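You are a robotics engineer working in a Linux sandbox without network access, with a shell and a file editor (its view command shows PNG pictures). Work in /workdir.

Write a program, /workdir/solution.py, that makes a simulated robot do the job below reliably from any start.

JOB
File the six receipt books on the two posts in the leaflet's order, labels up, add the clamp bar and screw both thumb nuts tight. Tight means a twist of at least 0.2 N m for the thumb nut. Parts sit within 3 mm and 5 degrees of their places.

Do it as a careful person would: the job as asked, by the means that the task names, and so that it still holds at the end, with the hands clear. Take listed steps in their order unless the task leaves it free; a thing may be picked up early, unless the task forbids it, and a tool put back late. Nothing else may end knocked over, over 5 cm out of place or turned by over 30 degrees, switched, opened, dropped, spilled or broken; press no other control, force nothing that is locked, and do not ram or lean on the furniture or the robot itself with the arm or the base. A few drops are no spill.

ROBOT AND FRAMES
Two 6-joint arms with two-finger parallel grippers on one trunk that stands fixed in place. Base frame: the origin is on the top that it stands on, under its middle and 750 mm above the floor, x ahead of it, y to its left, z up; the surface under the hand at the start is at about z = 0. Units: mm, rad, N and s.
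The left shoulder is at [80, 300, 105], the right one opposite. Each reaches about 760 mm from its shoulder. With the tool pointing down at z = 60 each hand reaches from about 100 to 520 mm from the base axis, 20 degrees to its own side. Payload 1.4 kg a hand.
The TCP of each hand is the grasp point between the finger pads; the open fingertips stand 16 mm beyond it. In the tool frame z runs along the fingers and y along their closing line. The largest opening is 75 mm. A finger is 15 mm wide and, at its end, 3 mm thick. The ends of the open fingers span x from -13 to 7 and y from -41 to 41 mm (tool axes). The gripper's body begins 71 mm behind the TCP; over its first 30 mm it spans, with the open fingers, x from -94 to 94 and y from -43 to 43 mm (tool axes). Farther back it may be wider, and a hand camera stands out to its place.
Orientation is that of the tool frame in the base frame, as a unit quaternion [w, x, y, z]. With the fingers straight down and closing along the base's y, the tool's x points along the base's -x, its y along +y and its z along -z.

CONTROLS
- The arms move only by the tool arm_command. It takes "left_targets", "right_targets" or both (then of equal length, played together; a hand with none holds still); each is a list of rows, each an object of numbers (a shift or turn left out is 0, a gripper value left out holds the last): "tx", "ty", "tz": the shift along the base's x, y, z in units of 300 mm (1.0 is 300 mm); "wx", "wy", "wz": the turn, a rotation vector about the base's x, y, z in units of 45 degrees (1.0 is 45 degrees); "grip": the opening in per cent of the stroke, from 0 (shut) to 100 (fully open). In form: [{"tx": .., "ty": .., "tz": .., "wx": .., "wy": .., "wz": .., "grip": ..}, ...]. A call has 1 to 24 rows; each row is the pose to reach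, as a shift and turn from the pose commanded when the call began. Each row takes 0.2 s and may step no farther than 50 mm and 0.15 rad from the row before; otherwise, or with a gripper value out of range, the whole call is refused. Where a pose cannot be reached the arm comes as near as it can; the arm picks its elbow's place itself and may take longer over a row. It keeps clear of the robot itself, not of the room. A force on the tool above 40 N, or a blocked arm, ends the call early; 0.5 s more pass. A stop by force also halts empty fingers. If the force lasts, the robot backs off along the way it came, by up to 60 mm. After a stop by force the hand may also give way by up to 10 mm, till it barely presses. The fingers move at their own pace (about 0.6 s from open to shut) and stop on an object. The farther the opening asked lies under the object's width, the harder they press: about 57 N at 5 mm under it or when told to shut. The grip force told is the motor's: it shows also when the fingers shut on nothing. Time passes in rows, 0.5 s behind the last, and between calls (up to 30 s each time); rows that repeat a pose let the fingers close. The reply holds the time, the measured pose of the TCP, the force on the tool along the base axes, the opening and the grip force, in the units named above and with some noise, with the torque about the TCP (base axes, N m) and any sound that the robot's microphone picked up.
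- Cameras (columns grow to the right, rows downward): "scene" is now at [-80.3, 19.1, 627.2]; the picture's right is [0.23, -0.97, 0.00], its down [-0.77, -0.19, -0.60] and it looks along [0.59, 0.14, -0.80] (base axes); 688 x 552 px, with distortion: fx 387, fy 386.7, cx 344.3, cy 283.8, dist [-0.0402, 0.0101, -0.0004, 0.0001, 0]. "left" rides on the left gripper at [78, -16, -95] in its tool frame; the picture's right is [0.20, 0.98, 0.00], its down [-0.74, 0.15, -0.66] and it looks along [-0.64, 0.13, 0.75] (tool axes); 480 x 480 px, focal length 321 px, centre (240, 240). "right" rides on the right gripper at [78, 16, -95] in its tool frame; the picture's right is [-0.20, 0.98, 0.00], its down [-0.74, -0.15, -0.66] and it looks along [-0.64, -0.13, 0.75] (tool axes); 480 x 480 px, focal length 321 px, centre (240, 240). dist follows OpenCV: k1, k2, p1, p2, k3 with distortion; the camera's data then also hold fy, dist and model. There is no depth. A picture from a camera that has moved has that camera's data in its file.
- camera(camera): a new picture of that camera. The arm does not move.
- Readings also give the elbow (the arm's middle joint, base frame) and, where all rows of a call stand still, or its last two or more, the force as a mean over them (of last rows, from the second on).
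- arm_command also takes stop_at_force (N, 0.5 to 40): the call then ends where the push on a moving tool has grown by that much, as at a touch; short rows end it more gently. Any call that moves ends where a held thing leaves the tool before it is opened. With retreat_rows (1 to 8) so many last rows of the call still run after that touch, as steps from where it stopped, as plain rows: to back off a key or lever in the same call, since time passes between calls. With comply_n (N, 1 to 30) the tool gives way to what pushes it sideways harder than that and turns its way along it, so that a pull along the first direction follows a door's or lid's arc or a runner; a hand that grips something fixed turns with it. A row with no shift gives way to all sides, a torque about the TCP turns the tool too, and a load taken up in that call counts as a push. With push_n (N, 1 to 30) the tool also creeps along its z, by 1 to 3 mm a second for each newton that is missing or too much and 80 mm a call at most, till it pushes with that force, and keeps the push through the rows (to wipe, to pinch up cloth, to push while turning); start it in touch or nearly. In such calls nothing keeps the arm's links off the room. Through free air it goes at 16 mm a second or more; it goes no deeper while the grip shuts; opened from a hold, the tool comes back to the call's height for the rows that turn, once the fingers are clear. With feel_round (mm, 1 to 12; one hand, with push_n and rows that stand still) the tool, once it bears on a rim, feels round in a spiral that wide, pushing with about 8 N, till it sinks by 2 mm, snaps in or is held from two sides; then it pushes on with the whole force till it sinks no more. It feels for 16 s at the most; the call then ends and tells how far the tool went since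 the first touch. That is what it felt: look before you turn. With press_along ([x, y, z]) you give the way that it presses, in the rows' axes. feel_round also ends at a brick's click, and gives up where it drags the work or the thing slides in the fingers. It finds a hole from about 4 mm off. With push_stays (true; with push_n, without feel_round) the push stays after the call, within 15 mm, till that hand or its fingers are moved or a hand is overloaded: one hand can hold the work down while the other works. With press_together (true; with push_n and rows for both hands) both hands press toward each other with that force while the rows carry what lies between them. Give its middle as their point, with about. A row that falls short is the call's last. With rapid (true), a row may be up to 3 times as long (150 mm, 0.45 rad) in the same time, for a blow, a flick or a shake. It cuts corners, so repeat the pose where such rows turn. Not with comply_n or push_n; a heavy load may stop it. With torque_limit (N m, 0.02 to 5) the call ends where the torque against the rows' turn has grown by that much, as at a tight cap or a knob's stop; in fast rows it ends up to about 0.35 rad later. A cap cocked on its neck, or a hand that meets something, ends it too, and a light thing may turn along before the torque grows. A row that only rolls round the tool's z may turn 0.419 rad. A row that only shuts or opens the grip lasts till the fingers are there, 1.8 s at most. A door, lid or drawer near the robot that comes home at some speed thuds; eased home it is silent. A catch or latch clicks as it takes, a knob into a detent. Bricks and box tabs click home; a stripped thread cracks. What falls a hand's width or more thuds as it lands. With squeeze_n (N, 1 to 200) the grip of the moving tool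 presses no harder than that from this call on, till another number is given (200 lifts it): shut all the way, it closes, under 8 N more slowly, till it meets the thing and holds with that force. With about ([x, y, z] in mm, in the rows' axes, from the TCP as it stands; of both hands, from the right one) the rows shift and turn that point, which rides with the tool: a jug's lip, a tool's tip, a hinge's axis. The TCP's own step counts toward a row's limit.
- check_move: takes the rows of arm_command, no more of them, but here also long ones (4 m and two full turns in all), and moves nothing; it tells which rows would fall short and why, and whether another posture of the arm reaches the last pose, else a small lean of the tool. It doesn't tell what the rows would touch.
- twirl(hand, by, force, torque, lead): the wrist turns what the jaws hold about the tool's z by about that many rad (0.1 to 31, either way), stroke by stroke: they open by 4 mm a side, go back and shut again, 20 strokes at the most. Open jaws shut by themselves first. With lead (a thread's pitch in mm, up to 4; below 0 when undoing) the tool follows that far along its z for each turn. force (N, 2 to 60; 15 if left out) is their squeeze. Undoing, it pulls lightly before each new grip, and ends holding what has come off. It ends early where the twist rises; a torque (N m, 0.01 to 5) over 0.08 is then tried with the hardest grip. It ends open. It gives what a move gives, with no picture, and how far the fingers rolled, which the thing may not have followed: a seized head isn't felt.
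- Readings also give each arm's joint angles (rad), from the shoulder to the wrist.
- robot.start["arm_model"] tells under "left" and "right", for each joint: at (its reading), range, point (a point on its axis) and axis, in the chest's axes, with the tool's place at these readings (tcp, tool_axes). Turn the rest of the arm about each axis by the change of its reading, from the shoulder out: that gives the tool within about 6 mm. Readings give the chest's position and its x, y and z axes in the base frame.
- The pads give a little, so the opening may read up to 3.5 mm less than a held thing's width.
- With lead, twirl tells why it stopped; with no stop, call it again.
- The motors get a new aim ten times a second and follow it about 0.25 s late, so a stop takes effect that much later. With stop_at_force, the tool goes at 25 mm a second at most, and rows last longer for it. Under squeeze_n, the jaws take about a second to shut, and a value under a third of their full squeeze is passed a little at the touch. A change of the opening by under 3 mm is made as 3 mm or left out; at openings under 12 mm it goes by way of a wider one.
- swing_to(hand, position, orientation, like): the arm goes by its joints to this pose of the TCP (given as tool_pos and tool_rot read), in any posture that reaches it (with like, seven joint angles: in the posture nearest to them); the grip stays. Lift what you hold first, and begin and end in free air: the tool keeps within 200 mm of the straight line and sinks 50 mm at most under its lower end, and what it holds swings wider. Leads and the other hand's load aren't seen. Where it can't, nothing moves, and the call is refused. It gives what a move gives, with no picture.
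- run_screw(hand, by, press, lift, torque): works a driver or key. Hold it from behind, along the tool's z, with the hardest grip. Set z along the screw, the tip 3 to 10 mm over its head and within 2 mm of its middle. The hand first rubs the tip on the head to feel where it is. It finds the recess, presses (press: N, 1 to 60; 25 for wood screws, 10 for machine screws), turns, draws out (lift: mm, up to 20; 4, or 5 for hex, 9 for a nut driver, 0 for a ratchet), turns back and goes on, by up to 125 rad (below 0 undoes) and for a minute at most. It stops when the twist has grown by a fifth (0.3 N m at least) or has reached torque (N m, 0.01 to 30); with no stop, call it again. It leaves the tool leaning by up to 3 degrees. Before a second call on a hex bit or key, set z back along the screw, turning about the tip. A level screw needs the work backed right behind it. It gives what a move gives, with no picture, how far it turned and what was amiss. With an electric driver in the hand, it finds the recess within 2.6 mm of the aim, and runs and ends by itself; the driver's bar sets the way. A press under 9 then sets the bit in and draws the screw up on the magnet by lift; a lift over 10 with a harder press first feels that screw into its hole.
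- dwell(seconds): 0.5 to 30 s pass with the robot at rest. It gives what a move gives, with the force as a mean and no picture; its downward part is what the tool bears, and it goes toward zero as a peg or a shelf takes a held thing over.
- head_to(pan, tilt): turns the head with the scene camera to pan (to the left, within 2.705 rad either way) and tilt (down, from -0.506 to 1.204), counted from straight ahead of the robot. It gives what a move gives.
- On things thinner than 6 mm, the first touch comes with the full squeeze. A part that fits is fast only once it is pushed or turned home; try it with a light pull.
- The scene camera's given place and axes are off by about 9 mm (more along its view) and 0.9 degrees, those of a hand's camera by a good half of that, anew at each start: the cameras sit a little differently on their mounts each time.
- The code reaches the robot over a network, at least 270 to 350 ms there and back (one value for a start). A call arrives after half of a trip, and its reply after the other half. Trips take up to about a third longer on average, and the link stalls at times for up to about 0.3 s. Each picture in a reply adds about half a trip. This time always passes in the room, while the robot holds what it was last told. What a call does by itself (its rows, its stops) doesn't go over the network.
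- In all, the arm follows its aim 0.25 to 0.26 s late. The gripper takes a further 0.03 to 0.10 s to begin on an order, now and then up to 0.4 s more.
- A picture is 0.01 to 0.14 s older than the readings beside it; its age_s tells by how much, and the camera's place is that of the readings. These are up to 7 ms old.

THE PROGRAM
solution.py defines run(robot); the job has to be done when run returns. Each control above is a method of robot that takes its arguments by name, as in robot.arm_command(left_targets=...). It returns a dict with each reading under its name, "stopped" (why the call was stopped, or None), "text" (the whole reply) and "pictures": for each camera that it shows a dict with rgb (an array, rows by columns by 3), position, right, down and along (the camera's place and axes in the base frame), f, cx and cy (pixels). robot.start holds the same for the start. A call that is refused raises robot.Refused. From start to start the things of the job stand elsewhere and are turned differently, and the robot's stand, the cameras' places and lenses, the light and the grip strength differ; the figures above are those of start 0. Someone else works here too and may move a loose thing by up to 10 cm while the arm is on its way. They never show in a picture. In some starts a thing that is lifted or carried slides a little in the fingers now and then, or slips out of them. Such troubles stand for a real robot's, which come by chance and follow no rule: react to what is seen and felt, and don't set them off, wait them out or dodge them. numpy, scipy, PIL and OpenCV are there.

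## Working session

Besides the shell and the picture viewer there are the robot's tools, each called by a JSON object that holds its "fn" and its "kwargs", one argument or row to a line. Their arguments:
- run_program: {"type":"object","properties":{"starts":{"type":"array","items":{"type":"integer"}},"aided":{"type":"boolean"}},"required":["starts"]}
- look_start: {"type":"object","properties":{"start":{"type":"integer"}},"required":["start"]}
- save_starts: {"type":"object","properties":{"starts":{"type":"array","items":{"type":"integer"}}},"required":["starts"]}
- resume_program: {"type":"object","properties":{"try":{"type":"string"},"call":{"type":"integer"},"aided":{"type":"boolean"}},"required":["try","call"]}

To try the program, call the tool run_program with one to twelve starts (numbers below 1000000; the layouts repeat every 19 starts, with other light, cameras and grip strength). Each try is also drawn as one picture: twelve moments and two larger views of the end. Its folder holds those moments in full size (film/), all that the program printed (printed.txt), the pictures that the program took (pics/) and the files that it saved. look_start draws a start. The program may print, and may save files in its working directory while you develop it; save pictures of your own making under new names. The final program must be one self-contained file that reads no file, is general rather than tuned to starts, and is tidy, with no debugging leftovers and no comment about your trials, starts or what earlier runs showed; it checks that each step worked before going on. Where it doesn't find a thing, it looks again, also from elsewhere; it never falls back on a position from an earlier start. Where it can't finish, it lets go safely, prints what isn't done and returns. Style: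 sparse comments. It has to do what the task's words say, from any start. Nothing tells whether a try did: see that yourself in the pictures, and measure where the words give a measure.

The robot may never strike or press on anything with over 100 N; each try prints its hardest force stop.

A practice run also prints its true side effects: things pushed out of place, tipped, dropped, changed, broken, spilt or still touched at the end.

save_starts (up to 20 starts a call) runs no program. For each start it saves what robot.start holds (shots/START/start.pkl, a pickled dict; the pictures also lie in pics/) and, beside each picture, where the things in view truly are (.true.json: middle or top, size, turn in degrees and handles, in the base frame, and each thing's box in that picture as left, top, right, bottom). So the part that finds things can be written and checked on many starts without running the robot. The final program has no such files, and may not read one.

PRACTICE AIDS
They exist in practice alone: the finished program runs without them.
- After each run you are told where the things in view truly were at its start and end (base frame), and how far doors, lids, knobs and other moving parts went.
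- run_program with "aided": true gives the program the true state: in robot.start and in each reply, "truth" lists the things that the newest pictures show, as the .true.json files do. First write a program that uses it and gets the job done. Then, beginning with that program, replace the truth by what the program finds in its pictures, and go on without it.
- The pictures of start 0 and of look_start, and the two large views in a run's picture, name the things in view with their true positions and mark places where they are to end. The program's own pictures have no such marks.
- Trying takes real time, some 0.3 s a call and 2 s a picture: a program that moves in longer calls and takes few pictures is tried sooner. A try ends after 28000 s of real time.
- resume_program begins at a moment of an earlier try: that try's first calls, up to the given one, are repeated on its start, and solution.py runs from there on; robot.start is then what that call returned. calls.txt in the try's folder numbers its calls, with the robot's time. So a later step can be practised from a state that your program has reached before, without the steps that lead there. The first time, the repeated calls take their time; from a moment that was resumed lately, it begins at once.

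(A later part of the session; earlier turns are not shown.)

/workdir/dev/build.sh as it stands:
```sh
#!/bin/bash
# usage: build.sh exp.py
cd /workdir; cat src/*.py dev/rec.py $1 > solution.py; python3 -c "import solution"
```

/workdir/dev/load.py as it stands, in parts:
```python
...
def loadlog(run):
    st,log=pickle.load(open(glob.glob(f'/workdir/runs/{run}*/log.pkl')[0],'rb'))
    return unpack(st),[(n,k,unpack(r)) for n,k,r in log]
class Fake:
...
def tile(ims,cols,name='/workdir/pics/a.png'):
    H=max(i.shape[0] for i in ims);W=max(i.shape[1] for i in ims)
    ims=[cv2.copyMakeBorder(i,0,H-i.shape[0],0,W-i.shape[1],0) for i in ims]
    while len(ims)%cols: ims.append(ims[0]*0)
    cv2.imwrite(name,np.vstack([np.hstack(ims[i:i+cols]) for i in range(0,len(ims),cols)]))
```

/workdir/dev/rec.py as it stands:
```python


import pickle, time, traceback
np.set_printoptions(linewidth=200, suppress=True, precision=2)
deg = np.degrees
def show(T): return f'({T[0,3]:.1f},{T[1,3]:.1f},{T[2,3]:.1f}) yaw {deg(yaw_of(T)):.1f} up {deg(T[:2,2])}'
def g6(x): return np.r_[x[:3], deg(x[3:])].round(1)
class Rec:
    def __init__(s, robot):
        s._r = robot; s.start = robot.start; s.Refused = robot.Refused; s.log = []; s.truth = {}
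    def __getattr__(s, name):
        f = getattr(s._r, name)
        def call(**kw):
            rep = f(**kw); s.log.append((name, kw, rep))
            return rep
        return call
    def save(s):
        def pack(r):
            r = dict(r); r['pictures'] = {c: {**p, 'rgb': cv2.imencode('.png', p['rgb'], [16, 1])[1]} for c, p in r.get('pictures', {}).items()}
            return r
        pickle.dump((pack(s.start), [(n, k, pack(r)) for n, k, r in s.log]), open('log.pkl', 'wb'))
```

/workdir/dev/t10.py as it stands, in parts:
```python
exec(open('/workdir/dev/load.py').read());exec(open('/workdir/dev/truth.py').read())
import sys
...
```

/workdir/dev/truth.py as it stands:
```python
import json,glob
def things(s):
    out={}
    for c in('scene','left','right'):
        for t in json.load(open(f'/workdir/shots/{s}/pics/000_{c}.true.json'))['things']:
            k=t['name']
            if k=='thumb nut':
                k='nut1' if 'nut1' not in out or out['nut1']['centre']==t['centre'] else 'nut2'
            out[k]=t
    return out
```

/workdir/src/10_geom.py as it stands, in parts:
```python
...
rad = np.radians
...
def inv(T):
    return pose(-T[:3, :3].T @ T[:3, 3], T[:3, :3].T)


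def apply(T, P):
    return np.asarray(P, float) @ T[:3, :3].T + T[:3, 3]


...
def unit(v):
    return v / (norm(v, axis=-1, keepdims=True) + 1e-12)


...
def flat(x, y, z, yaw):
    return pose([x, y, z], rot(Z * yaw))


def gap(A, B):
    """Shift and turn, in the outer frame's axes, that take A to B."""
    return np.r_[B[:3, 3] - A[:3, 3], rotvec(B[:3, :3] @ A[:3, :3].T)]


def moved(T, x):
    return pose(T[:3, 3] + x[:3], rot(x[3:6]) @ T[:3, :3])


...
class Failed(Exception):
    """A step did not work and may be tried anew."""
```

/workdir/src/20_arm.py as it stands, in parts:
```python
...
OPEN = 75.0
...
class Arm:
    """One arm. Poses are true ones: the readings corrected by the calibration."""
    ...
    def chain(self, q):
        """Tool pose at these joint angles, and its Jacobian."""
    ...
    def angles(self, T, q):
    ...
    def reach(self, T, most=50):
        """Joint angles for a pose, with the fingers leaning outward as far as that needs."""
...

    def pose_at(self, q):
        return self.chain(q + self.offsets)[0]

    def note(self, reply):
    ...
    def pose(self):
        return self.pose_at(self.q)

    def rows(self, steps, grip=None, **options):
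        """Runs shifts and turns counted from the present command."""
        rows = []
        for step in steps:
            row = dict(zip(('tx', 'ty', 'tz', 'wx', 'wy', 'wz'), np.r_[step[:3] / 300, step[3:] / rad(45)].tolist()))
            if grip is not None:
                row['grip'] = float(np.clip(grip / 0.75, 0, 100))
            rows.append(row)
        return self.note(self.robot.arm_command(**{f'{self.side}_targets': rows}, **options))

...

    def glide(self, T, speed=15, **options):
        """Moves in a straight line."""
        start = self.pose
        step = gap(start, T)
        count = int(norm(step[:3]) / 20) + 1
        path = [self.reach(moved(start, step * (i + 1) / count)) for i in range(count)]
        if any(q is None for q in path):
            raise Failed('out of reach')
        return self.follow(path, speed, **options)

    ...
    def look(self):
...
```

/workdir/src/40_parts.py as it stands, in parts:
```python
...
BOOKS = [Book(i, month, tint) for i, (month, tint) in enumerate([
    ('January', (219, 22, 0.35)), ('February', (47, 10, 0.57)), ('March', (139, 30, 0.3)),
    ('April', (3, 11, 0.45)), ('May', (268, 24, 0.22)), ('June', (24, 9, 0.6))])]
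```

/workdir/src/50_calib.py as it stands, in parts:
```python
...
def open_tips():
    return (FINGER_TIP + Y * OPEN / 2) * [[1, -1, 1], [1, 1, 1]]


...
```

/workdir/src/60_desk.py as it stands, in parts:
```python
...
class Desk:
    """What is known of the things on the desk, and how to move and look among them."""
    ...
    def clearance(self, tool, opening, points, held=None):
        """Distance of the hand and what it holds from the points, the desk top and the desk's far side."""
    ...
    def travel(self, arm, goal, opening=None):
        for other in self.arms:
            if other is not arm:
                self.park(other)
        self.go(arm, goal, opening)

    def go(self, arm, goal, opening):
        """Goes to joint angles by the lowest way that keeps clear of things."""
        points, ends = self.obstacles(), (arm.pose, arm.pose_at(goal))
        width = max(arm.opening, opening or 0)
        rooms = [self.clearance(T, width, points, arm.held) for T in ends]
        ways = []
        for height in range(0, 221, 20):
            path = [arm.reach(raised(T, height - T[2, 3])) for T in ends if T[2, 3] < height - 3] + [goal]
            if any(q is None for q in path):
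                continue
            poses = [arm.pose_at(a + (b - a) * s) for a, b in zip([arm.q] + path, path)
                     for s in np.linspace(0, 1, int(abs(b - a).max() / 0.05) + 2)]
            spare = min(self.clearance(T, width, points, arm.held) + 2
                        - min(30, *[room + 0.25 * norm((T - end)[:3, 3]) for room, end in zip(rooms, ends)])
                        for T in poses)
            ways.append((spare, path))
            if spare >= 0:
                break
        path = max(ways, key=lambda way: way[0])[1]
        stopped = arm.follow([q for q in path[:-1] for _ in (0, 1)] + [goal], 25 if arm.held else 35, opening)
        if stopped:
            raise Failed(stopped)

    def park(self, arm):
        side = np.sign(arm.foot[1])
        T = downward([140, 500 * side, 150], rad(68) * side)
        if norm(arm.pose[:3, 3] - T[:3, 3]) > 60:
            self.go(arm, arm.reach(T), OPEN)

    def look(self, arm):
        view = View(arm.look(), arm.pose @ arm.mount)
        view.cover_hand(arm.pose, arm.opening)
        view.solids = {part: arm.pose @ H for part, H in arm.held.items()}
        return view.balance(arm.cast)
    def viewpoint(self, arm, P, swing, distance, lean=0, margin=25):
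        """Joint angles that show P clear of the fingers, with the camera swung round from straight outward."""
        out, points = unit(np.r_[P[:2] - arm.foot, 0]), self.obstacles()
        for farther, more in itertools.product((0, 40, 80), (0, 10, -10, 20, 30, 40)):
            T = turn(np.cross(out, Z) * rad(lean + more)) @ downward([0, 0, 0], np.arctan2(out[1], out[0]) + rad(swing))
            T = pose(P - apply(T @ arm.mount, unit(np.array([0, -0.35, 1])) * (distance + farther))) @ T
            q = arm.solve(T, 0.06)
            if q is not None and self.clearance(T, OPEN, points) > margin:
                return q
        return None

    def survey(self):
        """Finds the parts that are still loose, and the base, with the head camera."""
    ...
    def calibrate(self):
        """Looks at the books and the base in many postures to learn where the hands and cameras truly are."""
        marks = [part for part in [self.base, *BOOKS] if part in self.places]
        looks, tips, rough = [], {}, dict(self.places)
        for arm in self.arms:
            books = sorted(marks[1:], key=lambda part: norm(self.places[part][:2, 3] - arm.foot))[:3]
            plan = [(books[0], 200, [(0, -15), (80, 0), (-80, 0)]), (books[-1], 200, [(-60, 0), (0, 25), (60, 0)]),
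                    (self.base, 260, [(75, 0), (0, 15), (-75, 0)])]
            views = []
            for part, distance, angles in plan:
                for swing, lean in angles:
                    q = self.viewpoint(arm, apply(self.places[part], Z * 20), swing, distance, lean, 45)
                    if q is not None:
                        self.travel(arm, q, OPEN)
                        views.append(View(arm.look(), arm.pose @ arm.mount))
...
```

View /workdir/pics/a.png

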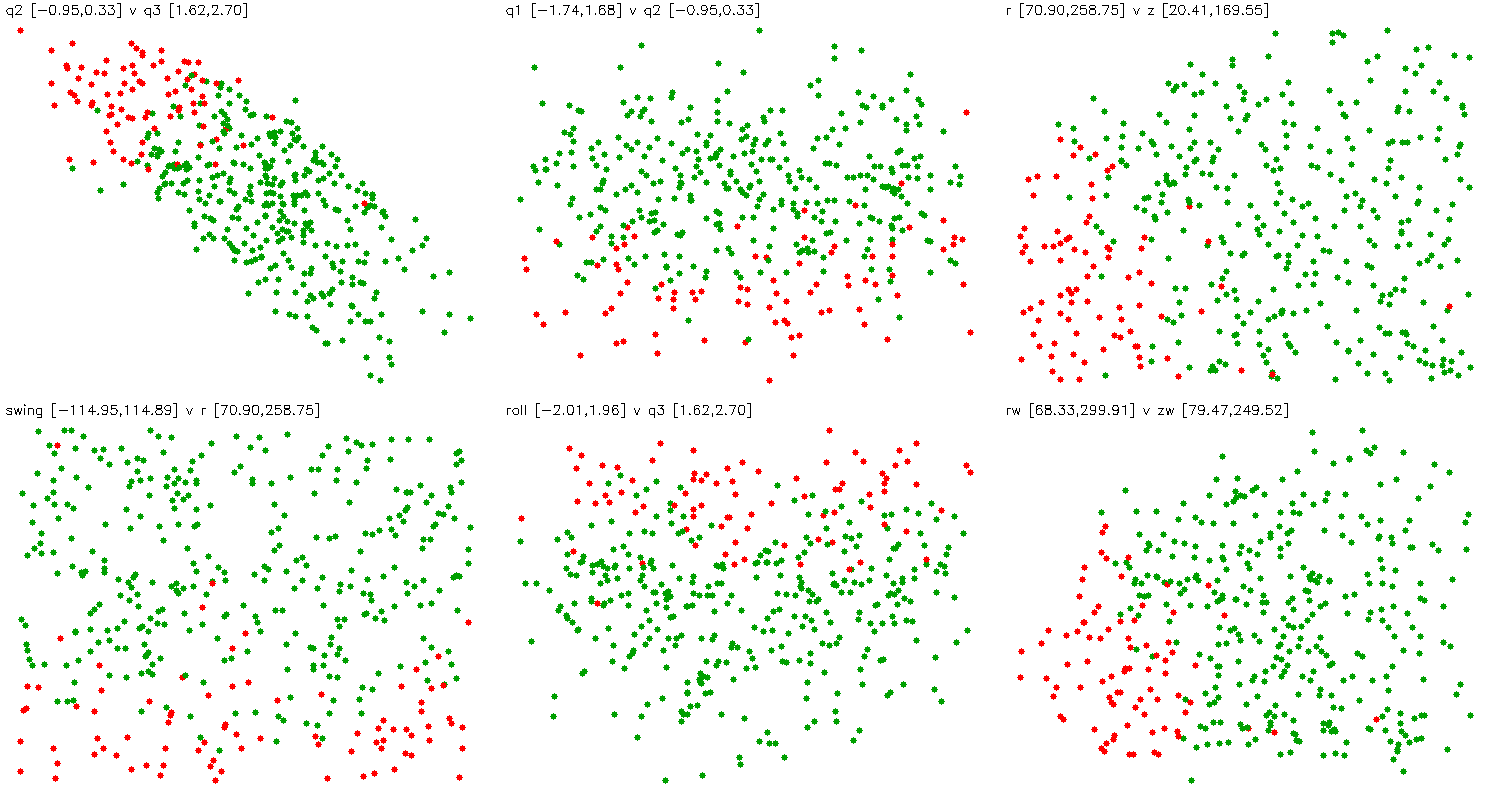

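```bash
cd /workdir; cat > dev/t12.py <<'E'
exec(open('/workdir/dev/load.py').read())
o=pickle.load(open(glob.glob('runs/008*/probe.pkl')[0],'rb'))
st,_=loadlog('006_start24');a=Arm(Fake(st),'left')
bad=np.array(['body' in x[-1] for x in o]);Ts=[a.chain(x[5])[0] for x in o]
from scipy.optimize import differential_evolution
def feat(p,T,q):
    sh=np.r_[a.foot+20*np.array([np.cos(-q[0]),np.sin(-q[0])]),105]
    el=sh+264*np.r_[np.sin(q[1])*np.array([np.cos(-q[0]),np.sin(-q[0])]),np.cos(q[1])]
    P=np.vstack([np.linspace([*a.foot,0],[*a.foot,105],6),np.linspace(sh,el,12)])
    return apply(inv(T),P)
PP=np.array([feat(0,T,x[5]) for T,x in zip(Ts,o)])
ok=np.array([norm(T[:2,3])>130 for T in Ts])
print([(x[:5],T[:3,3]) for x,T,b,k in zip(o,Ts,bad,ok) if not k and b]);print(sorted(round(norm(T[:2,3])) for T,b in zip(Ts,bad) if not b)[:8])
def dist(p):
    B=np.array([[[p[0],-p[2],-200],[p[1],p[2],-71]],[[p[3],-p[5],-71],[p[4],p[5],16]]])
    d=norm(np.maximum(np.maximum(B[:,0]-PP[:,:,None],PP[:,:,None]-B[:,1]),0),axis=3).min(2)
    d[:,6:]+=p[6]
    return d.min(1)
def cost(p):
    m=(dist(p)-p[7])*np.where(bad,-1,1);return np.maximum(0,2-m)[ok].sum()
r=differential_evolution(cost,[(-120,-30),(0,110),(20,70),(-80,0),(0,40),(10,60),(-30,40),(10,120)],seed=0,maxiter=120,tol=1e-3);print(r.x,r.fun)
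d=dist(r.x);print(np.sort(d[bad&ok])[-12:],np.sort(d[~bad&ok])[:12])
E
python3 dev/t12.py
```

```text
[]
[135, 138, 140, 146, 152, 152, 154, 154]
[-98.93  83.18  20.   -63.18   8.48  60.    34.07  60.8 ] 318.7435017474541
[ 59.2   59.35  60.17  60.43  65.65  65.87  69.9   72.75  75.55  81.87  86.49 189.08] [52.61 53.25 53.34 54.75 55.48 55.86 56.   56.35 57.82 59.34 59.34 62.08]
```

```bash
cd /workdir; python3 - <<'E'
s=open('src/20_arm.py').read()
a=s.index("    def rows(");b=s.index("    def glide(")
s=s[:a]+'''    def targets(self, steps, grip=None):
        rows = []
        for step in steps:
            row = dict(zip(('tx', 'ty', 'tz', 'wx', 'wy', 'wz'), np.r_[step[:3] / 300, step[3:] / rad(45)].tolist()))
            if grip is not None:
                row['grip'] = float(np.clip(grip / OPEN * 100, 0, 100))
            rows.append(row)
        return {f'{self.side}_targets': rows}

    def rows(self, steps, grip=None, **options):
        """Runs shifts and turns counted from the present command; returns why it was stopped, if it was."""
        try:
            reply = self.note(self.robot.arm_command(**self.targets(steps, grip), **options))
        except self.robot.Refused as refusal:
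            return str(refusal)
        return reply['stopped'] or ('out of reach' if 'out of reach' in reply['text'] else None)

    def allows(self, path):
        """Whether the robot finds that the arm keeps clear of its body along these joint angles."""
        steps, count = [np.zeros(6)], 24 // len(path)
        for a, b in zip([self.q] + path, path):
            for i in range(count):
                step = gap(self.read, self.chain(a + (b - a) * (i + 1) / count)[0])
                if norm(step[3:] - steps[-1][3:]) > np.pi:
                    step[3:] -= 2 * np.pi * unit(step[3:])
                steps.append(step)
        return 'fall short' not in self.robot.check_move(**self.targets(steps[1:]))['text']

    def follow(self, path, speed=35, grip=None, **options):
        """Moves through joint angles at speed mm a row; returns why it was stopped, if it was."""
        poses, last = [], self.q
        for q in path:
            rates = np.array([self.chain(last + (q - last) * s)[1] @ (q - last) for s in (0, 0.5, 1)])
            count = int(max(norm(rates[:, :3], axis=1).max() / speed, norm(rates[:, 3:], axis=1).max() / 0.12)) + 1
            poses += [self.chain(last + (q - last) * (i + 1) / count)[0] for i in range(count)]
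            last = q
        for i in range(0, len(poses), 24):
            stopped = self.rows([gap(self.read, T) for T in poses[i:i + 24]], grip, **options)
            if stopped:
                return stopped
        return None

'''+s[b:]
s=s.replace('''    def pose_at(self, q):''','''    def cramped(self, q):
        """Whether the hand is so near the arm's foot or the head's mast that it may meet them."""
        P = apply(self.pose_at(q), [[0, 0, 0], [-44, 0, -100]])[:, :2]
        return norm(P - self.foot, axis=1).min() < 170 or norm(P, axis=1).min() < 170

    def pose_at(self, q):''')
open('src/20_arm.py','w').write(s)
s=open('src/60_desk.py').read()
a=s.index("        ways = []");b=s.index("    def park(")
s=s[:a]+'''        ways = []
        for height, radius in itertools.product(range(0, 221, 20), (0, 190)):
            path = []
            for T in ends:
                out = np.r_[T[:2, 3] - arm.foot, 0]
                shift = Z * max(0, height - T[2, 3]) + unit(out) * max(0, radius - norm(out))
                if norm(shift) > 3:
                    path.append(arm.reach(pose(shift) @ T))
            path.append(goal)
            if any(q is None for q in path) or radius and all(norm(T[:2, 3] - arm.foot) > radius for T in ends):
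                continue
            steps = [a + (b - a) * s for a, b in zip([arm.q] + path, path)
                     for s in np.linspace(0, 1, int(abs(b - a).max() / 0.05) + 2)]
            spare = min(self.clearance(T, width, points, arm.held) + 2
                        - min(30, *[room + 0.25 * norm((T - end)[:3, 3]) for room, end in zip(rooms, ends)])
                        for T in map(arm.pose_at, steps))
            if spare > max([-20] + [way[0] for way in ways]) and (not any(map(arm.cramped, steps)) or arm.allows(path)):
                ways.append((spare, path))
                if spare >= 0:
                    break
        if not ways:
            raise Failed('no clear way')
        path = ways[-1][1]
        stopped = arm.follow([q for q in path[:-1] for _ in (0, 1)] + [goal], 25 if arm.held else 35, opening)
        if stopped:
            raise Failed(stopped)

'''+s[b:]
s=s.replace("if q is not None and self.clearance(T, OPEN, points) > margin:","if q is not None and not arm.cramped(q) and self.clearance(T, OPEN, points) > margin:")
s=s.replace("(0, 10, -10, 20, 30, 40)):","(0, 10, -10, 20, -20, 30, 40)):")
s=s.replace("            books = sorted(marks[1:], key=lambda part: norm(self.places[part][:2, 3] - arm.foot))[:3]\n","            books = sorted(marks[1:], key=lambda part: abs(norm(self.places[part][:2, 3] - arm.foot) - 230))\n            far = min(books, key=lambda part: abs(norm(self.places[part][:2, 3] - arm.foot) - 380))\n").replace("(books[-1], 200,","(far, 200,")
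open('src/60_desk.py','w').write(s)
E
cat > /tmp/exp.py <<'E'

def run(robot):
    robot = Rec(robot)
    try:
        d = Desk(robot); d.survey(); t0 = time.process_time(); d.calibrate(); print('cpu', time.process_time() - t0)
        for a in d.arms: print(a.side, deg(a.offsets), g6(gap(a.given_mount, a.mount)))
        for p, T in d.places.items(): print(p.name, show(pose(apply(T, [0, -2.5 * isinstance(p, Book), 0]), T[:3, :3])))
        for part in d.nuts + [d.bar]:
            P = apply(d.places[part], part.middle)
            a = min(d.arms, key=lambda a: norm(a.foot - P[:2]))
            for swing, lean in ((50, 0), (0, 10), (-50, 0)):
                q = d.viewpoint(a, P, swing, 170, lean)
                if q is not None: d.travel(a, q); d.look(a)
        d.park(a)
    finally:
        robot.save()
E
dev/build.sh /tmp/exp.py
```

```text
(no output)
```

{"fn": "run_program", "kwargs": {
  "starts": [19],
  "aided": true
}}

```text
start 19: the program ran to its end; ended at 125 s after 62 calls; force stops 0; side effects: none; picture: runs/009_start19/film.png
truly, at the start (base frame, mm): post file base middle [280.0, 114.0, 51.0], turned -8.0 degrees; january receipt book middle [274.0, -149.0, 14.0], turned -95.0 degrees; february receipt book middle [367.0, 340.0, 14.0], turned -94.0 degrees; march receipt book middle [175.0, 306.0, 14.0], turned 102.0 degrees; april receipt book middle [190.0, -138.0, 14.0], turned -98.0 degrees; may receipt book middle [283.0, 343.0, 14.0], turned -89.0 degrees; june receipt book middle [357.0, -159.0, 14.0], turned -99.0 degrees; clamp bar middle [452.0, 255.0, 17.0], turned -69.0 degrees; thumb nut middle [337.0, -266.0, 10.0], turned -176.0 degrees; thumb nut middle [435.0, -197.0, 16.0], turned -151.0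 degrees; left receipt board middle [301.0, 343.0, 4.0], turned -92.0 degrees; ballpoint pen middle [271.0, -320.0, 4.0], turned -172.0 degrees; right receipt board middle [292.0, -151.0, 4.0], turned -97.0 degrees; tape roll middle [655.0, 385.0, 24.0], turned 180.0 degrees; file cover middle [519.0, -591.0, 44.0], turned to -0.0 degrees (shut 0.0, open 178.0); lever arch file middle [520.0, -590.0, 23.0], turned 138.0 degrees
truly, at the end (base frame, mm): post file base middle [280.0, 114.0, 51.0], turned -8.0 degrees; january receipt book middle [274.0, -149.0, 14.0], turned -95.0 degrees; february receipt book middle [367.0, 340.0, 14.0], turned -94.0 degrees; march receipt book middle [175.0, 306.0, 14.0], turned 102.0 degrees; april receipt book middle [190.0, -138.0, 14.0], turned -98.0 degrees; may receipt book middle [283.0, 343.0, 14.0], turned -89.0 degrees; june receipt book middle [357.0, -159.0, 14.0], turned -99.0 degrees; clamp bar middle [452.0, 255.0, 17.0], turned -69.0 degrees; thumb nut middle [337.0, -266.0, 10.0], turned -176.0 degrees; thumb nut middle [435.0, -197.0, 16.0], turned -151.0 degrees; ballpoint pen middle [271.0, -320.0, 4.0], turned -172.0 degrees; left receipt board middle [301.0, 343.0, 4.0], turned -92.0 degrees; file cover middle [426.0, -666.0, 119.0], turned to -0.0 degrees (shut 0.0, open 178.0); lever arch file middle [425.0, -665.0, 83.0], turned -144.0 degrees; file cover middle [519.0, -591.0, 44.0], turned to -0.0 degrees (shut 0.0, open 178.0); lever arch file middle [520.0, -590.0, 23.0], turned 138.0 degrees
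truly, parts that move: file cover turns from 0 (shut) to 178 (open) degrees: -0 at the start, -0 to -0 on the way, -0 at the end; file cover turns from 0 (shut) to 178 (open) degrees: -0 at the start, -0 to -0 on the way, -0 at the end; file cover turns from 0 (shut) to 178 (open) degrees: -0 at the start, -0 to -0 on the way, -0 at the end
cpu 2.028129904
left [ 0.12 -0.68  0.99  1.04 -1.25  0.65] [ 6.3  6.2  0.1  0.8 -0.1  0. ]
right [ 0.71  0.28  0.46  2.56  2.84 -1.27] [  4.9   5.1 -11.3   0.1   0.2  -0.3]
base (269.6,111.7,1.1) yaw -8.8 up [0.24 0.09]
January book (261.2,-154.2,7.9) yaw -95.2 up [-0.02 -0.01]
February book (358.3,337.5,7.5) yaw -94.7 up [-0.01 -0.  ]
March book (166.3,305.0,8.0) yaw 101.7 up [ 0.06 -0.01]
April book (177.2,-142.7,8.2) yaw -98.3 up [0.01 0.01]
May book (274.0,341.0,7.8) yaw -89.7 up [-0.01 -0.08]
June book (343.5,-164.3,7.3) yaw -99.2 up [0.05 0.14]
clamp bar (445.6,251.8,2.5) yaw 108.7 up [ 1.19 -0.08]
first thumb nut (430.9,-202.6,7.0) yaw -80.2 up [-41.43  -6.63]
second thumb nut (317.1,-261.2,14.0) yaw 17.7 up [ 17.39 -54.59]
```

```bash
cd /workdir; cat >> dev/load.py <<'E'
def g6(x): return np.r_[x[:3], deg(x[3:])].round(1)
class End(Exception): pass
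class Play:
    """plays a log back in order, skipping calls that are not asked for"""
    class Refused(Exception): pass
    def __init__(s,run): s.start,s.log=loadlog(run);s.i=0
    def __getattr__(s,name):
        def call(**kw):
            if s.i>=len(s.log): raise End()
            n,k,r=s.log[s.i]
            if n!=name:
                if name=='check_move': return {'text':''}
                if n=='check_move': s.i+=1;return call(**kw)
                if name=='arm_command': return next(r for n,k,r in s.log[s.i-1::-1] if 'left_tool_pos' in r)
                s.i+=1;return call(**kw)
            s.i+=1;return r
        return call
E
cat > dev/t13.py <<'E'
exec(open('/workdir/dev/load.py').read());exec(open('/workdir/dev/truth.py').read())
import sys
run=sys.argv[1];tr=things(int(sys.argv[2])%19)
cal0=calibrate;K={}
def calibrate(arms,tips,S,places):
    cal0(arms,tips,S,places);K['S']=S;K['tips']=tips
d=Desk(Play(run));d.survey();d.calibrate()
def true(p):
    t=tr[p.name.lower().replace('book','receipt book').replace('base','post file base')];T=flat(*t['centre'][:2],t['foot_top_z'][0],rad(t['yaw']))
    return T@pose([0,2.5*isinstance(p,Book),0])
for arm,q,p,seen,C in K['S']:
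    print(arm.side[0],p.name[:3],q.round(1),g6(gap(d.places[p],arm.pose_at(q)@arm.mount@seen)),g6(np.sqrt(np.diag(C))))
for a in d.arms:
    P=apply(inv(a.mount),open_tips());print((P[:,:2]/P[:,2:]-K['tips'][a]).ravel()*321,a.points[0],a.points[1])
for p in [d.base]+BOOKS:print(p.name,g6(gap(true(p),d.places[p])))
E
python3 dev/t13.py 009 19
```

```text
l Feb [-0.2  0.1  1.8  1.4  1.6 -0. ] [-1.4 -0.8 -0.2 -0.1  0.3 -0.4] [1.1 0.6 1.4 1.1 0.7 0.8]
l May [-0.2  0.1  1.8  1.4  1.6 -0. ] [-0.5 -0.2  0.2 -0.1 -0.5 -0.2] [0.6 0.5 0.7 0.8 0.9 0.3]
l Feb [-0.3 -0.1  2.   1.3  1.6  1.2] [ 0.   0.5 -0.8 -0.2 -0.3 -0.1] [1.1 0.8 1.9 0.6 1.8 0.3]
l Mar [-0.3 -0.1  2.   1.3  1.6  1.2] [ 0.1 -0.1 -0.2 -0.3  0.3  0.3] [1.1 0.6 1.5 0.7 0.9 0.4]
l May [-0.3 -0.1  2.   1.3  1.6  1.2] [ 0.3  0.1  0.5 -0.7  0.4  0.2] [0.6 0.6 0.9 0.5 1.5 0.2]
l Feb [ 0.1 -0.1  2.   1.3  1.6 -1.2] [ 0.  -0.8 -0.5  1.   0.1  0.2] [0.8 0.6 1.  0.8 0.6 0.5]
l Mar [ 0.1 -0.1  2.   1.3  1.6 -1.2] [ 0.3 -0.4  0.9  1.5  1.4 -0.8] [1.1 1.8 2.2 1.  1.2 0.5]
l May [ 0.1 -0.1  2.   1.3  1.6 -1.2] [ 0.6 -0.2  0.7  1.7 -0.5  0.2] [0.6 0.6 1.  0.7 1.3 0.2]
l Feb [ 0.   0.2  1.6  1.3  1.6 -0.9] [-0.   0.4  0.6  0.8 -0.6  0.4] [0.6 0.5 0.8 0.7 0.9 0.3]
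l Feb [-0.1 -0.2  2.1  0.8  1.6 -0. ] [ 1.3  0.2 -0.1 -0.4  0.1 -0.3] [0.8 0.5 0.7 0.5 0.4 0.5]
l Feb [-0.2  0.2  1.6  1.3  1.6  0.9] [-0.  -0.2  1.  -0.7 -0.4  0.1] [0.6 0.6 0.8 0.5 1.5 0.2]
l May [-0.2  0.2  1.6  1.3  1.6  0.9] [-2.4  1.9 -4.6  1.8  5.8 -0.1] [0.6 0.6 0.9 0.6 1.1 0.3]
l bas [0.6 0.1 1.6 1.4 1.6 1.2] [-0.3  0.6  0.2  0.2 -0.1 -0. ] [0.5 0.6 0.7 0.3 0.2 0.2]
l Mar [0.6 0.1 1.6 1.4 1.6 1.2] [ 0.1 -1.7  1.1 -0.7 -0.2 -0.3] [0.7 2.3 2.1 1.7 1.6 0.4]
l bas [ 0.7 -0.2  1.9  1.2  1.6  0. ] [ 1.2 -1.7 -0.3 -0.7  0.2  0. ] [0.6 0.6 0.7 0.2 0.2 0.2]
l bas [ 0.8  0.1  1.6  1.4  1.6 -1.2] [-0.2  0.1  1.  -0.2  0.2 -0.1] [0.5 0.6 0.6 0.2 0.2 0.2]
r Jan [0.6 0.2 1.6 1.4 1.6 0. ] [-0.6 -0.3  0.1 -1.  -0.7 -0.1] [0.6 0.5 0.8 1.  1.3 0.3]
r Jun [0.6 0.2 1.6 1.4 1.6 0. ] [-0.6 -0.5 -0.2 -0.8  0.1 -0.3] [0.8 0.5 0.9 0.9 0.7 0.6]
r Jan [ 0.8  0.   1.9  1.3  1.6 -1.2] [0.4 0.4 0.2 0.  0.1 0. ] [0.5 0.6 0.9 0.6 1.  0.2]
r Apr [ 0.8  0.   1.9  1.3  1.6 -1.2] [ 0.6 -0.4  1.5 -0.7  0.   0.4] [0.7 0.6 1.  0.7 1.  0.4]
r Jun [ 0.8  0.   1.9  1.3  1.6 -1.2] [ 0.7  0.9 -0.3 -0.6 -0.3 -0.2] [0.8 0.7 1.4 0.7 1.3 0.3]
r Jan [ 0.4 -0.   1.9  1.3  1.6  1.2] [ 0.5 -0.3 -0.2  0.1 -0.7 -0. ] [0.6 0.5 0.9 0.7 1.1 0.3]
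r Jun [ 0.4 -0.   1.9  1.3  1.6  1.2] [ 0.4 -0.8 -0.7  0.1  0.1  0.1] [0.8 0.5 0.9 0.7 0.6 0.5]
r Jun [0.3 0.3 1.5 1.3 1.6 0.9] [-0.  -0.5 -0.7 -0.1 -0.3 -0.1] [0.6 0.5 0.8 0.8 0.9 0.3]
r Jun [ 0.4 -0.2  2.1  0.8  1.6 -0. ] [ 0.4  1.1 -0.1 -0.2  0.1 -0.2] [1.  0.5 0.9 0.6 0.6 0.6]
r Jan [ 0.5  0.3  1.5  1.3  1.6 -0.9] [-4.2  3.2 -7.6  3.2  6.5 -0.7] [0.6 0.6 1.  0.7 1.3 0.4]
r Jun [ 0.5  0.3  1.5  1.3  1.6 -0.9] [-0.3 -0.2  0.8 -0.6  0.1  0. ] [0.6 0.6 0.9 0.6 1.7 0.2]
r bas [ 1.1  0.6  1.   1.4  1.6 -1.2] [-1.7  0.1  3.1 -4.9  0.3 -0.2] [0.5 0.7 1.1 0.6 0.3 0.3]
r bas [ 1.1  0.5  1.1  1.3  1.6 -0. ] [-0.2 -0.3  1.7 -0.   0.7  0.4] [0.5 0.7 0.8 0.5 0.4 0.3]
r bas [1.  0.6 1.  1.4 1.6 1.3] [-0.3 -0.5  1.   0.1  0.1  0.1] [0.8 0.5 0.9 0.2 0.3 0.2]
[ 0.87  0.41 -0.76 -0.17] [ 60.1 300.   63.9] [ 80.1 299.8 104.8]
[ 0.82 -0.29 -1.15  0.8 ] [  60.1 -300.    63.9] [  80.1 -299.9  104.8]
base [-10.4  -2.3   1.1  -0.1   0.2  -0.8]
January book [-12.8  -5.2  -0.1   0.   -0.   -0.2]
February book [-8.8 -2.6 -0.5  0.  -0.  -0.7]
March book [-8.7 -0.9  0.   0.   0.1 -0.3]
April book [-12.8  -4.7   0.2  -0.    0.   -0.3]
May book [-9.  -2.1 -0.2  0.1 -0.  -0.7]
June book [-13.5  -5.3  -0.7  -0.1   0.   -0.2]
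```

```bash
cd /workdir; cat > dev/t14.py <<'E'
exec(open('/workdir/dev/t13.py').read().split("for arm,q,p,seen,C in")[0])
S=K['S']
def fit(fixed,flex=False,shift=False,tipw=1):
    tot=0
    for a in d.arms:
        SS=[s for s in S if s[0] is a];parts=list(dict.fromkeys(s[2] for s in SS))
        def res(x):
            M=moved(a.given_mount,x[6:12]);r=[x[:12]/np.r_[rad([1.5,1.5,1.5,2,2,2]),6,6,6,rad([.6]*3)],x[12:15]/(0.03 if flex else 1e-5),x[15:18]/(10 if shift else 1e-3)]
            PL={p:moved(true(p),x[18+6*i:24+6*i]) for i,p in enumerate(parts)}
            r.append(x[18:]/np.tile([fixed,fixed,.3,.002,.002,.01 if fixed<1 else 1],len(parts)))
            for _,q,p,seen,C in SS:
                T,J=a.chain(q);tau=J[2]/400*np.array([0,1,1,1,0,0])
                T=pose(x[15:18])@a.chain(q+x[:6]+tau*np.r_[0,x[12:15],0,0])[0]
                e=np.linalg.cholesky(np.linalg.inv(C)).T@gap(PL[p],T@M@seen);s2=e@e/16+1e-9;r.append(e*np.sqrt(np.log1p(s2)/s2))
            P=apply(inv(M),open_tips());r.append((P[:,:2]/P[:,2:]-K['tips'][a]).ravel()/.0015*tipw)
            return np.concatenate(r)
        s=least_squares(res,np.zeros(18+6*len(parts)),x_scale='jac',max_nfev=15)
        sd=np.sqrt(np.diag(np.linalg.inv(s.jac.T@s.jac)))
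        print(a.side,fixed,flex,shift,f'cost {2*s.cost:.0f}',deg(s.x[:6]),g6(s.x[6:12]),deg(s.x[12:15]),s.x[15:18],'part0',s.x[18:20],sd[18:20])
fit(100);fit(.4);fit(.4,True);fit(.4,False,True);fit(100,tipw=0)
E
python3 dev/t14.py 009 19
```

```text
left 100 False False cost 127 [-0.05 -0.78  1.07  0.99 -1.21  0.66] [ 6.3  6.3  0.1  0.8 -0.1  0. ] [-0. -0. -0.] [ 0.  0. -0.] part0 [-9.01 -1.49] [1.21 7.54]
right 100 False False cost 139 [ 0.31  0.31  0.39  2.61  2.89 -1.35] [  4.9   4.8 -11.3   0.1   0.2  -0.3] [-0. -0. -0.] [0. 0. 0.] part0 [-11.6   -6.74] [3.69 5.03]
left 0.4 False False cost 313 [-0.43  0.6  -0.34  0.64 -1.38  0.57] [ 6.3  6.  -0.6  0.7  0.1 -0. ] [ 0. -0. -0.] [ 0. -0. -0.] part0 [-0.66  0.47] [0.3  0.34]
right 0.4 False False cost 330 [ 0.09  2.11 -1.78  2.2   2.97 -2.01] [  3.9   4.7 -12.1   0.    0.8  -0.4] [-0. -0. -0.] [ 0.  0. -0.] part0 [-0.36 -0.47] [0.31 0.32]
left 0.4 True False cost 282 [-0.45  1.37 -1.38  0.75 -1.41  0.53] [ 6.1  6.  -0.4  0.7  0.2 -0. ] [ 1.24 -1.55 -0.21] [ 0. -0. -0.] part0 [-0.62  0.47] [0.29 0.34]
right 0.4 True False cost 287 [ 0.02  2.16 -2.68  2.31  2.93 -1.92] [  3.5   4.8 -12.    0.1   0.9  -0.4] [ 0.33 -1.59 -2.05] [ 0.  0. -0.] part0 [-0.06 -0.36] [0.31 0.32]
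left 0.4 False True cost 130 [-0.34 -0.79  0.45  1.63 -1.21  0.68] [ 6.3  6.3  0.1  0.8 -0.1  0. ] [-0. -0. -0.] [ 9.08  0.05 -2.79] part0 [-0.05  0.06] [0.3  0.32]
right 0.4 False True cost 152 [ 1.09  0.28 -0.93  4.01  2.75 -1.35] [  4.9   5.1 -11.2   0.1   0.2  -0.3] [-0. -0. -0.] [14.27  3.15 -5.96] part0 [ 0.17 -0.24] [0.31 0.31]
left 100 False False cost 110 [ 0.   -0.55  1.69  0.19 -1.29  0.41] [ 6.9  5.4 -3.4  0.7 -0.2 -0.2] [-0. -0. -0.] [ 0.  0. -0.] part0 [-8.57 -2.06] [1.21 7.55]
right 100 False False cost 118 [ 0.32  0.61  0.51  2.14  2.77 -1.41] [  5.9   6.1 -12.9   0.3   0.1  -0.2] [-0. -0. -0.] [0. 0. 0.] part0 [-10.78  -5.29] [3.73 5.09]
```

```bash
cd /workdir; sed -i '/print(a.side/d; /print(p.name/d; s/; t0 = time.process_time(); d.calibrate(); print.*/; d.calibrate()/' /tmp/exp.py; dev/build.sh /tmp/exp.py
```

```text
(no output)
```

{"fn": "run_program", "kwargs": {
  "starts": [23,25,26,30,35,36],
  "aided": true
}}

```text
start 23: the program ran to its end; ended at 126 s after 62 calls; force stops 0; side effects: none; picture: runs/010_start23/film.png
truly, at the start (base frame, mm): post file base middle [333.0, -30.0, 51.0], turned -112.0 degrees; january receipt book middle [307.0, -274.0, 14.0], turned -90.0 degrees; february receipt book middle [362.0, 253.0, 14.0], turned -96.0 degrees; march receipt book middle [169.0, 231.0, 14.0], turned 93.0 degrees; april receipt book middle [222.0, -271.0, 14.0], turned -93.0 degrees; may receipt book middle [278.0, 259.0, 14.0], turned -91.0 degrees; june receipt book middle [390.0, -277.0, 14.0], turned -94.0 degrees; clamp bar middle [457.0, 264.0, 17.0], turned 40.0 degrees; thumb nut middle [462.0, -172.0, 11.0], turned 173.0 degrees; thumb nut middle [457.0, -267.0, 16.0], turned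 -175.0 degrees; right receipt board middle [324.0, -274.0, 4.0], turned -92.0 degrees; left receipt board middle [296.0, 258.0, 4.0], turned -94.0 degrees; ballpoint pen middle [271.0, -420.0, 4.0], turned -172.0 degrees; tape roll middle [655.0, 285.0, 24.0], turned 180.0 degrees; receipt file leaflet middle [645.0, 8.0, 133.0], turned -88.0 degrees; label packet middle [795.0, -320.0, 2.0], turned -166.0 degrees
truly, at the end (base frame, mm): post file base middle [333.0, -30.0, 51.0], turned -112.0 degrees; january receipt book middle [307.0, -274.0, 14.0], turned -90.0 degrees; february receipt book middle [362.0, 253.0, 14.0], turned -96.0 degrees; march receipt book middle [169.0, 231.0, 14.0], turned 93.0 degrees; april receipt book middle [222.0, -271.0, 14.0], turned -93.0 degrees; may receipt book middle [278.0, 259.0, 14.0], turned -91.0 degrees; june receipt book middle [390.0, -277.0, 14.0], turned -94.0 degrees; clamp bar middle [457.0, 264.0, 17.0], turned 40.0 degrees; thumb nut middle [462.0, -172.0, 11.0], turned 173.0 degrees; thumb nut middle [457.0, -267.0, 16.0], turned -175.0 degrees; ballpoint pen middle [271.0, -420.0, 4.0], turned -172.0 degrees; right receipt board middle [324.0, -274.0, 4.0], turned -92.0 degrees; left receipt board middle [296.0, 258.0, 4.0], turned -94.0 degrees; file cover middle [426.0, -766.0, 119.0], turned to -0.0 degrees (shut 0.0, open 178.0); lever arch file middle [425.0, -765.0, 83.0], turned -144.0 degrees; file cover middle [519.0, -691.0, 44.0], turned to -0.0 degrees (shut 0.0, open 178.0)
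truly, parts that move: file cover turns from 0 (shut) to 178 (open) degrees: -0 at the start, -0 to -0 on the way, -0 at the end; file cover turns from 0 (shut) to 178 (open) degrees: -0 at the start, -0 to -0 on the way, -0 at the end; file cover turns from 0 (shut) to 178 (open) degrees: -0 at the start, -0 to -0 on the way, -0 at the end

start 25: the program ran to its end; ended at 128 s after 62 calls; force stops 0; side effects: none; picture: runs/010_start25/film.png
truly, at the start (base frame, mm): post file base middle [448.0, -25.0, 51.0], turned 19.0 degrees; january receipt book middle [339.0, -310.0, 14.0], turned -79.0 degrees; february receipt book middle [416.0, 187.0, 14.0], turned -94.0 degrees; march receipt book middle [256.0, 232.0, 14.0], turned 92.0 degrees; april receipt book middle [256.0, -324.0, 14.0], turned -82.0 degrees; may receipt book middle [332.0, 190.0, 14.0], turned -89.0 degrees; june receipt book middle [421.0, -297.0, 14.0], turned -83.0 degrees; clamp bar middle [481.0, 184.0, 18.0], turned -92.0 degrees; thumb nut middle [511.0, -276.0, 11.0], turned -3.0 degrees; thumb nut middle [515.0, -241.0, 8.0], turned 155.0 degrees; right receipt board middle [357.0, -307.0, 4.0], turned -81.0 degrees; left receipt board middle [351.0, 189.0, 4.0], turned -92.0 degrees; ballpoint pen middle [321.0, -470.0, 4.0], turned -172.0 degrees; tape roll middle [705.0, 235.0, 24.0], turned 180.0 degrees; receipt file leaflet middle [690.0, -38.0, 133.0], turned -91.0 degrees
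truly, at the end (base frame, mm): post file base middle [448.0, -25.0, 51.0], turned 19.0 degrees; january receipt book middle [339.0, -310.0, 14.0], turned -79.0 degrees; february receipt book middle [416.0, 187.0, 14.0], turned -94.0 degrees; march receipt book middle [256.0, 232.0, 14.0], turned 92.0 degrees; april receipt book middle [256.0, -324.0, 14.0], turned -82.0 degrees; may receipt book middle [332.0, 190.0, 14.0], turned -89.0 degrees; june receipt book middle [421.0, -297.0, 14.0], turned -83.0 degrees; clamp bar middle [481.0, 184.0, 18.0], turned -92.0 degrees; thumb nut middle [511.0, -276.0, 11.0], turned -3.0 degrees; thumb nut middle [515.0, -241.0, 8.0], turned 155.0 degrees; ballpoint pen middle [321.0, -470.0, 4.0], turned -172.0 degrees; right receipt board middle [357.0, -307.0, 4.0], turned -81.0 degrees; left receipt board middle [351.0, 189.0, 4.0], turned -92.0 degrees; visitor chair middle [90.0, -416.0, -359.0], turned 90.0 degrees

start 26: the program ran to its end; ended at 129 s after 62 calls; force stops 0; side effects: none; picture: runs/010_start26/film.png
truly, at the start (base frame, mm): post file base middle [438.0, -21.0, 51.0], turned 176.0 degrees; january receipt book middle [362.0, -282.0, 14.0], turned -94.0 degrees; february receipt book middle [411.0, 181.0, 14.0], turned -113.0 degrees; march receipt book middle [254.0, 242.0, 14.0], turned -110.0 degrees; april receipt book middle [277.0, -272.0, 14.0], turned -97.0 degrees; may receipt book middle [332.0, 211.0, 14.0], turned -108.0 degrees; june receipt book middle [444.0, -291.0, 14.0], turned -98.0 degrees; clamp bar middle [513.0, 130.0, 8.0], turned -109.0 degrees; thumb nut middle [511.0, -263.0, 16.0], turned -96.0 degrees; thumb nut middle [503.0, -332.0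, 16.0], turned -96.0 degrees; right receipt board middle [379.0, -284.0, 4.0], turned -96.0 degrees; left receipt board middle [349.0, 205.0, 4.0], turned -111.0 degrees; ballpoint pen middle [321.0, -470.0, 4.0], turned -172.0 degrees; tape roll middle [705.0, 235.0, 24.0], turned 180.0 degrees; receipt file leaflet middle [740.0, -45.0, 133.0], turned -90.0 degrees
truly, at the end (base frame, mm): post file base middle [438.0, -21.0, 51.0], turned 176.0 degrees; january receipt book middle [362.0, -282.0, 14.0], turned -94.0 degrees; february receipt book middle [411.0, 181.0, 14.0], turned -113.0 degrees; march receipt book middle [254.0, 242.0, 14.0], turned -110.0 degrees; april receipt book middle [277.0, -272.0, 14.0], turned -97.0 degrees; may receipt book middle [332.0, 211.0, 14.0], turned -108.0 degrees; june receipt book middle [444.0, -291.0, 14.0], turned -98.0 degrees; clamp bar middle [513.0, 130.0, 8.0], turned -109.0 degrees; thumb nut middle [511.0, -263.0, 16.0], turned -96.0 degrees; thumb nut middle [503.0, -332.0, 16.0], turned -96.0 degrees; ballpoint pen middle [321.0, -470.0, 4.0], turned -172.0 degrees; right receipt board middle [379.0, -284.0, 4.0], turned -96.0 degrees; left receipt board middle [349.0, 205.0, 4.0], turned -111.0 degrees; visitor chair middle [90.0, -416.0, -359.0], turned 90.0 degrees
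truly, parts that move: file cover turns from 0 (shut) to 178 (open) degrees: -0 at the start, -0 to -0 on the way, -0 at the end

start 30: the program ran to its end; ended at 107 s after 57 calls; force stops 0; side effects: table file was pushed out of place; picture: runs/010_start30/film.png
truly, at the start (base frame, mm): post file base middle [383.0, 172.0, 51.0], turned -91.0 degrees; january receipt book middle [309.0, -111.0, 14.0], turned -89.0 degrees; february receipt book middle [414.0, 401.0, 14.0], turned -89.0 degrees; march receipt book middle [211.0, 343.0, 14.0], turned 178.0 degrees; april receipt book middle [224.0, -110.0, 14.0], turned -92.0 degrees; may receipt book middle [495.0, 384.0, 14.0], turned -92.0 degrees; june receipt book middle [392.0, -112.0, 14.0], turned -93.0 degrees; clamp bar middle [371.0, 278.0, 8.0], turned -1.0 degrees; thumb nut middle [455.0, -189.0, 16.0], turned 88.0 degrees; thumb nut middle [463.0, -85.0, 16.0], turned 103.0 degrees; ballpoint pen middle [321.0, -270.0, 4.0], turned -172.0 degrees; left receipt board middle [348.0, 398.0, 4.0], turned -87.0 degrees; right receipt board middle [327.0, -112.0, 4.0], turned -91.0 degrees; file cover middle [569.0, -541.0, 44.0], turned to -0.0 degrees (shut 0.0, open 178.0); lever arch file middle [570.0, -540.0, 23.0], turned 138.0 degrees; file cover middle [476.0, -616.0, 119.0], turned to -0.0 degrees (shut 0.0, open 178.0)
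truly, at the end (base frame, mm): post file base middle [383.0, 172.0, 51.0], turned -91.0 degrees; january receipt book middle [309.0, -111.0, 14.0], turned -89.0 degrees; february receipt book middle [414.0, 401.0, 14.0], turned -89.0 degrees; march receipt book middle [211.0, 343.0, 14.0], turned 178.0 degrees; april receipt book middle [224.0, -110.0, 14.0], turned -92.0 degrees; may receipt book middle [495.0, 384.0, 14.0], turned -92.0 degrees; june receipt book middle [392.0, -112.0, 14.0], turned -93.0 degrees; clamp bar middle [371.0, 278.0, 8.0], turned -1.0 degrees; thumb nut middle [455.0, -189.0, 16.0], turned 88.0 degrees; thumb nut middle [463.0, -85.0, 16.0], turned 103.0 degrees; left receipt board middle [348.0, 398.0, 4.0], turned -87.0 degrees; ballpoint pen middle [321.0, -270.0, 4.0], turned -172.0 degrees; file cover middle [364.0, -774.0, 96.0], turned to -0.0 degrees (shut 0.0, open 178.0); lever arch file middle [366.0, -769.0, 60.0], turned -134.0 degrees; file cover middle [569.0, -541.0, 44.0], turned to -0.0 degrees (shut 0.0, open 178.0); lever arch file middle [570.0, -540.0, 23.0], turned 138.0 degrees
truly, parts that move: file cover turns from 0 (shut) to 178 (open) degrees: -0 at the start, -0 to -0 on the way, -0 at the end; file cover turns from 0 (shut) to 178 (open) degrees: -0 at the start, -0 to -0 on the way, -0 at the end; file cover turns from 0 (shut) to 178 (open) degrees: -0 at the start, -0 to -0 on the way, -0 at the end; file cover turns from 0 (shut) to 178 (open) degrees: -0 at the start, -0 to -0 on the way, -0 at the end; file cover turns from 0 (shut) to 178 (open) degrees: -0 at the start, -0 to -0 on the way, -0 at the end; file cover turns from 0 (shut) to 178 (open) degrees: -0 at the start, -0 to -0 on the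 way, -0 at the end; file cover turns from 0 (shut) to 178 (open) degrees: -0 at the start, -0 to -0 on the way, -0 at the end

start 35: the program ran to its end; ended at 124 s after 62 calls; force stops 0; side effects: none; picture: runs/010_start35/film.png
truly, at the start (base frame, mm): post file base middle [362.0, -75.0, 51.0], turned -73.0 degrees; january receipt book middle [343.0, -320.0, 14.0], turned -88.0 degrees; february receipt book middle [429.0, 198.0, 14.0], turned -86.0 degrees; march receipt book middle [199.0, 257.0, 13.0], turned -61.0 degrees; april receipt book middle [258.0, -320.0, 14.0], turned -91.0 degrees; may receipt book middle [346.0, 190.0, 14.0], turned -81.0 degrees; june receipt book middle [426.0, -320.0, 14.0], turned -92.0 degrees; clamp bar middle [524.0, 151.0, 16.0], turned -95.0 degrees; thumb nut middle [518.0, -252.0, 9.0], turned -15.0 degrees; thumb nut middle [421.0, -427.0, 11.0], turned 173.0 degrees; right receipt board middle [360.0, -320.0, 4.0], turned -90.0 degrees; left receipt board middle [364.0, 192.0, 4.0], turned -84.0 degrees; ballpoint pen middle [321.0, -470.0, 4.0], turned -172.0 degrees; tape roll middle [705.0, 235.0, 24.0], turned 180.0 degrees; receipt file leaflet middle [740.0, -45.0, 133.0], turned -90.0 degrees
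truly, at the end (base frame, mm): post file base middle [362.0, -75.0, 51.0], turned -73.0 degrees; january receipt book middle [343.0, -320.0, 14.0], turned -88.0 degrees; february receipt book middle [429.0, 198.0, 14.0], turned -86.0 degrees; march receipt book middle [199.0, 257.0, 13.0], turned -61.0 degrees; april receipt book middle [258.0, -320.0, 14.0], turned -91.0 degrees; may receipt book middle [346.0, 190.0, 14.0], turned -81.0 degrees; june receipt book middle [426.0, -320.0, 14.0], turned -92.0 degrees; clamp bar middle [524.0, 151.0, 16.0], turned -95.0 degrees; thumb nut middle [518.0, -252.0, 9.0], turned -15.0 degrees; thumb nut middle [421.0, -427.0, 11.0], turned 173.0 degrees; ballpoint pen middle [321.0, -470.0, 4.0], turned -172.0 degrees; right receipt board middle [360.0, -320.0, 4.0], turned -90.0 degrees; left receipt board middle [364.0, 192.0, 4.0], turned -84.0 degrees; visitor chair middle [90.0, -416.0, -359.0], turned 90.0 degrees
truly, parts that move: file cover turns from 0 (shut) to 178 (open) degrees: -0 at the start, -0 to -0 on the way, -0 at the end; file cover turns from 0 (shut) to 178 (open) degrees: -0 at the start, -0 to -0 on the way, -0 at the end; file cover turns from 0 (shut) to 178 (open) degrees: -0 at the start, -0 to -0 on the way, -0 at the end

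start 36: the program ran to its end; ended at 126 s after 62 calls; force stops 0; side effects: none; picture: runs/010_start36/film.png
truly, at the start (base frame, mm): post file base middle [366.0, 180.0, 51.0], turned -162.0 degrees; january receipt book middle [343.0, -120.0, 14.0], turned -88.0 degrees; february receipt book middle [416.0, 384.0, 14.0], turned -97.0 degrees; march receipt book middle [243.0, 350.0, 14.0], turned -93.0 degrees; april receipt book middle [258.0, -120.0, 14.0], turned -91.0 degrees; may receipt book middle [333.0, 392.0, 14.0], turned -92.0 degrees; june receipt book middle [435.0, -179.0, 14.0], turned 102.0 degrees; clamp bar middle [480.0, 378.0, 18.0], turned -95.0 degrees; thumb nut middle [523.0, -78.0, 12.0], turned -94.0 degrees; thumb nut middle [482.0, -12.0, 9.0], turned -9.0 degrees; ballpoint pen middle [321.0, -270.0, 4.0], turned -172.0 degrees; left receipt board middle [351.0, 391.0, 4.0], turned -95.0 degrees; right receipt board middle [360.0, -120.0, 4.0], turned -90.0 degrees; file cover middle [569.0, -541.0, 44.0], turned to -0.0 degrees (shut 0.0, open 178.0); lever arch file middle [570.0, -540.0, 23.0], turned 138.0 degrees; file cover middle [476.0, -616.0, 119.0], turned to -0.0 degrees (shut 0.0, open 178.0)
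truly, at the end (base frame, mm): post file base middle [366.0, 180.0, 51.0], turned -162.0 degrees; january receipt book middle [343.0, -120.0, 14.0], turned -88.0 degrees; february receipt book middle [416.0, 384.0, 14.0], turned -97.0 degrees; march receipt book middle [243.0, 350.0, 14.0], turned -93.0 degrees; april receipt book middle [258.0, -120.0, 14.0], turned -91.0 degrees; may receipt book middle [333.0, 392.0, 14.0], turned -92.0 degrees; june receipt book middle [435.0, -179.0, 14.0], turned 102.0 degrees; clamp bar middle [480.0, 378.0, 18.0], turned -95.0 degrees; thumb nut middle [523.0, -78.0, 12.0], turned -94.0 degrees; thumb nut middle [482.0, -12.0, 9.0], turned -9.0 degrees; left receipt board middle [351.0, 391.0, 4.0], turned -95.0 degrees; ballpoint pen middle [321.0, -270.0, 4.0], turned -172.0 degrees; file cover middle [476.0, -616.0, 119.0], turned to -0.0 degrees (shut 0.0, open 178.0); lever arch file middle [475.0, -615.0, 83.0], turned -144.0 degrees; file cover middle [569.0, -541.0, 44.0], turned to -0.0 degrees (shut 0.0, open 178.0); lever arch file middle [570.0, -540.0, 23.0], turned 138.0 degrees
truly, parts that move: file cover turns from 0 (shut) to 178 (open) degrees: -0 at the start, -0 to -0 on the way, -0 at the end; file cover turns from 0 (shut) to 178 (open) degrees: -0 at the start, -0 to -0 on the way, -0 at the end; file cover turns from 0 (shut) to 178 (open) degrees: -0 at the start, -0 to -0 on the way, -0 at the end
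```

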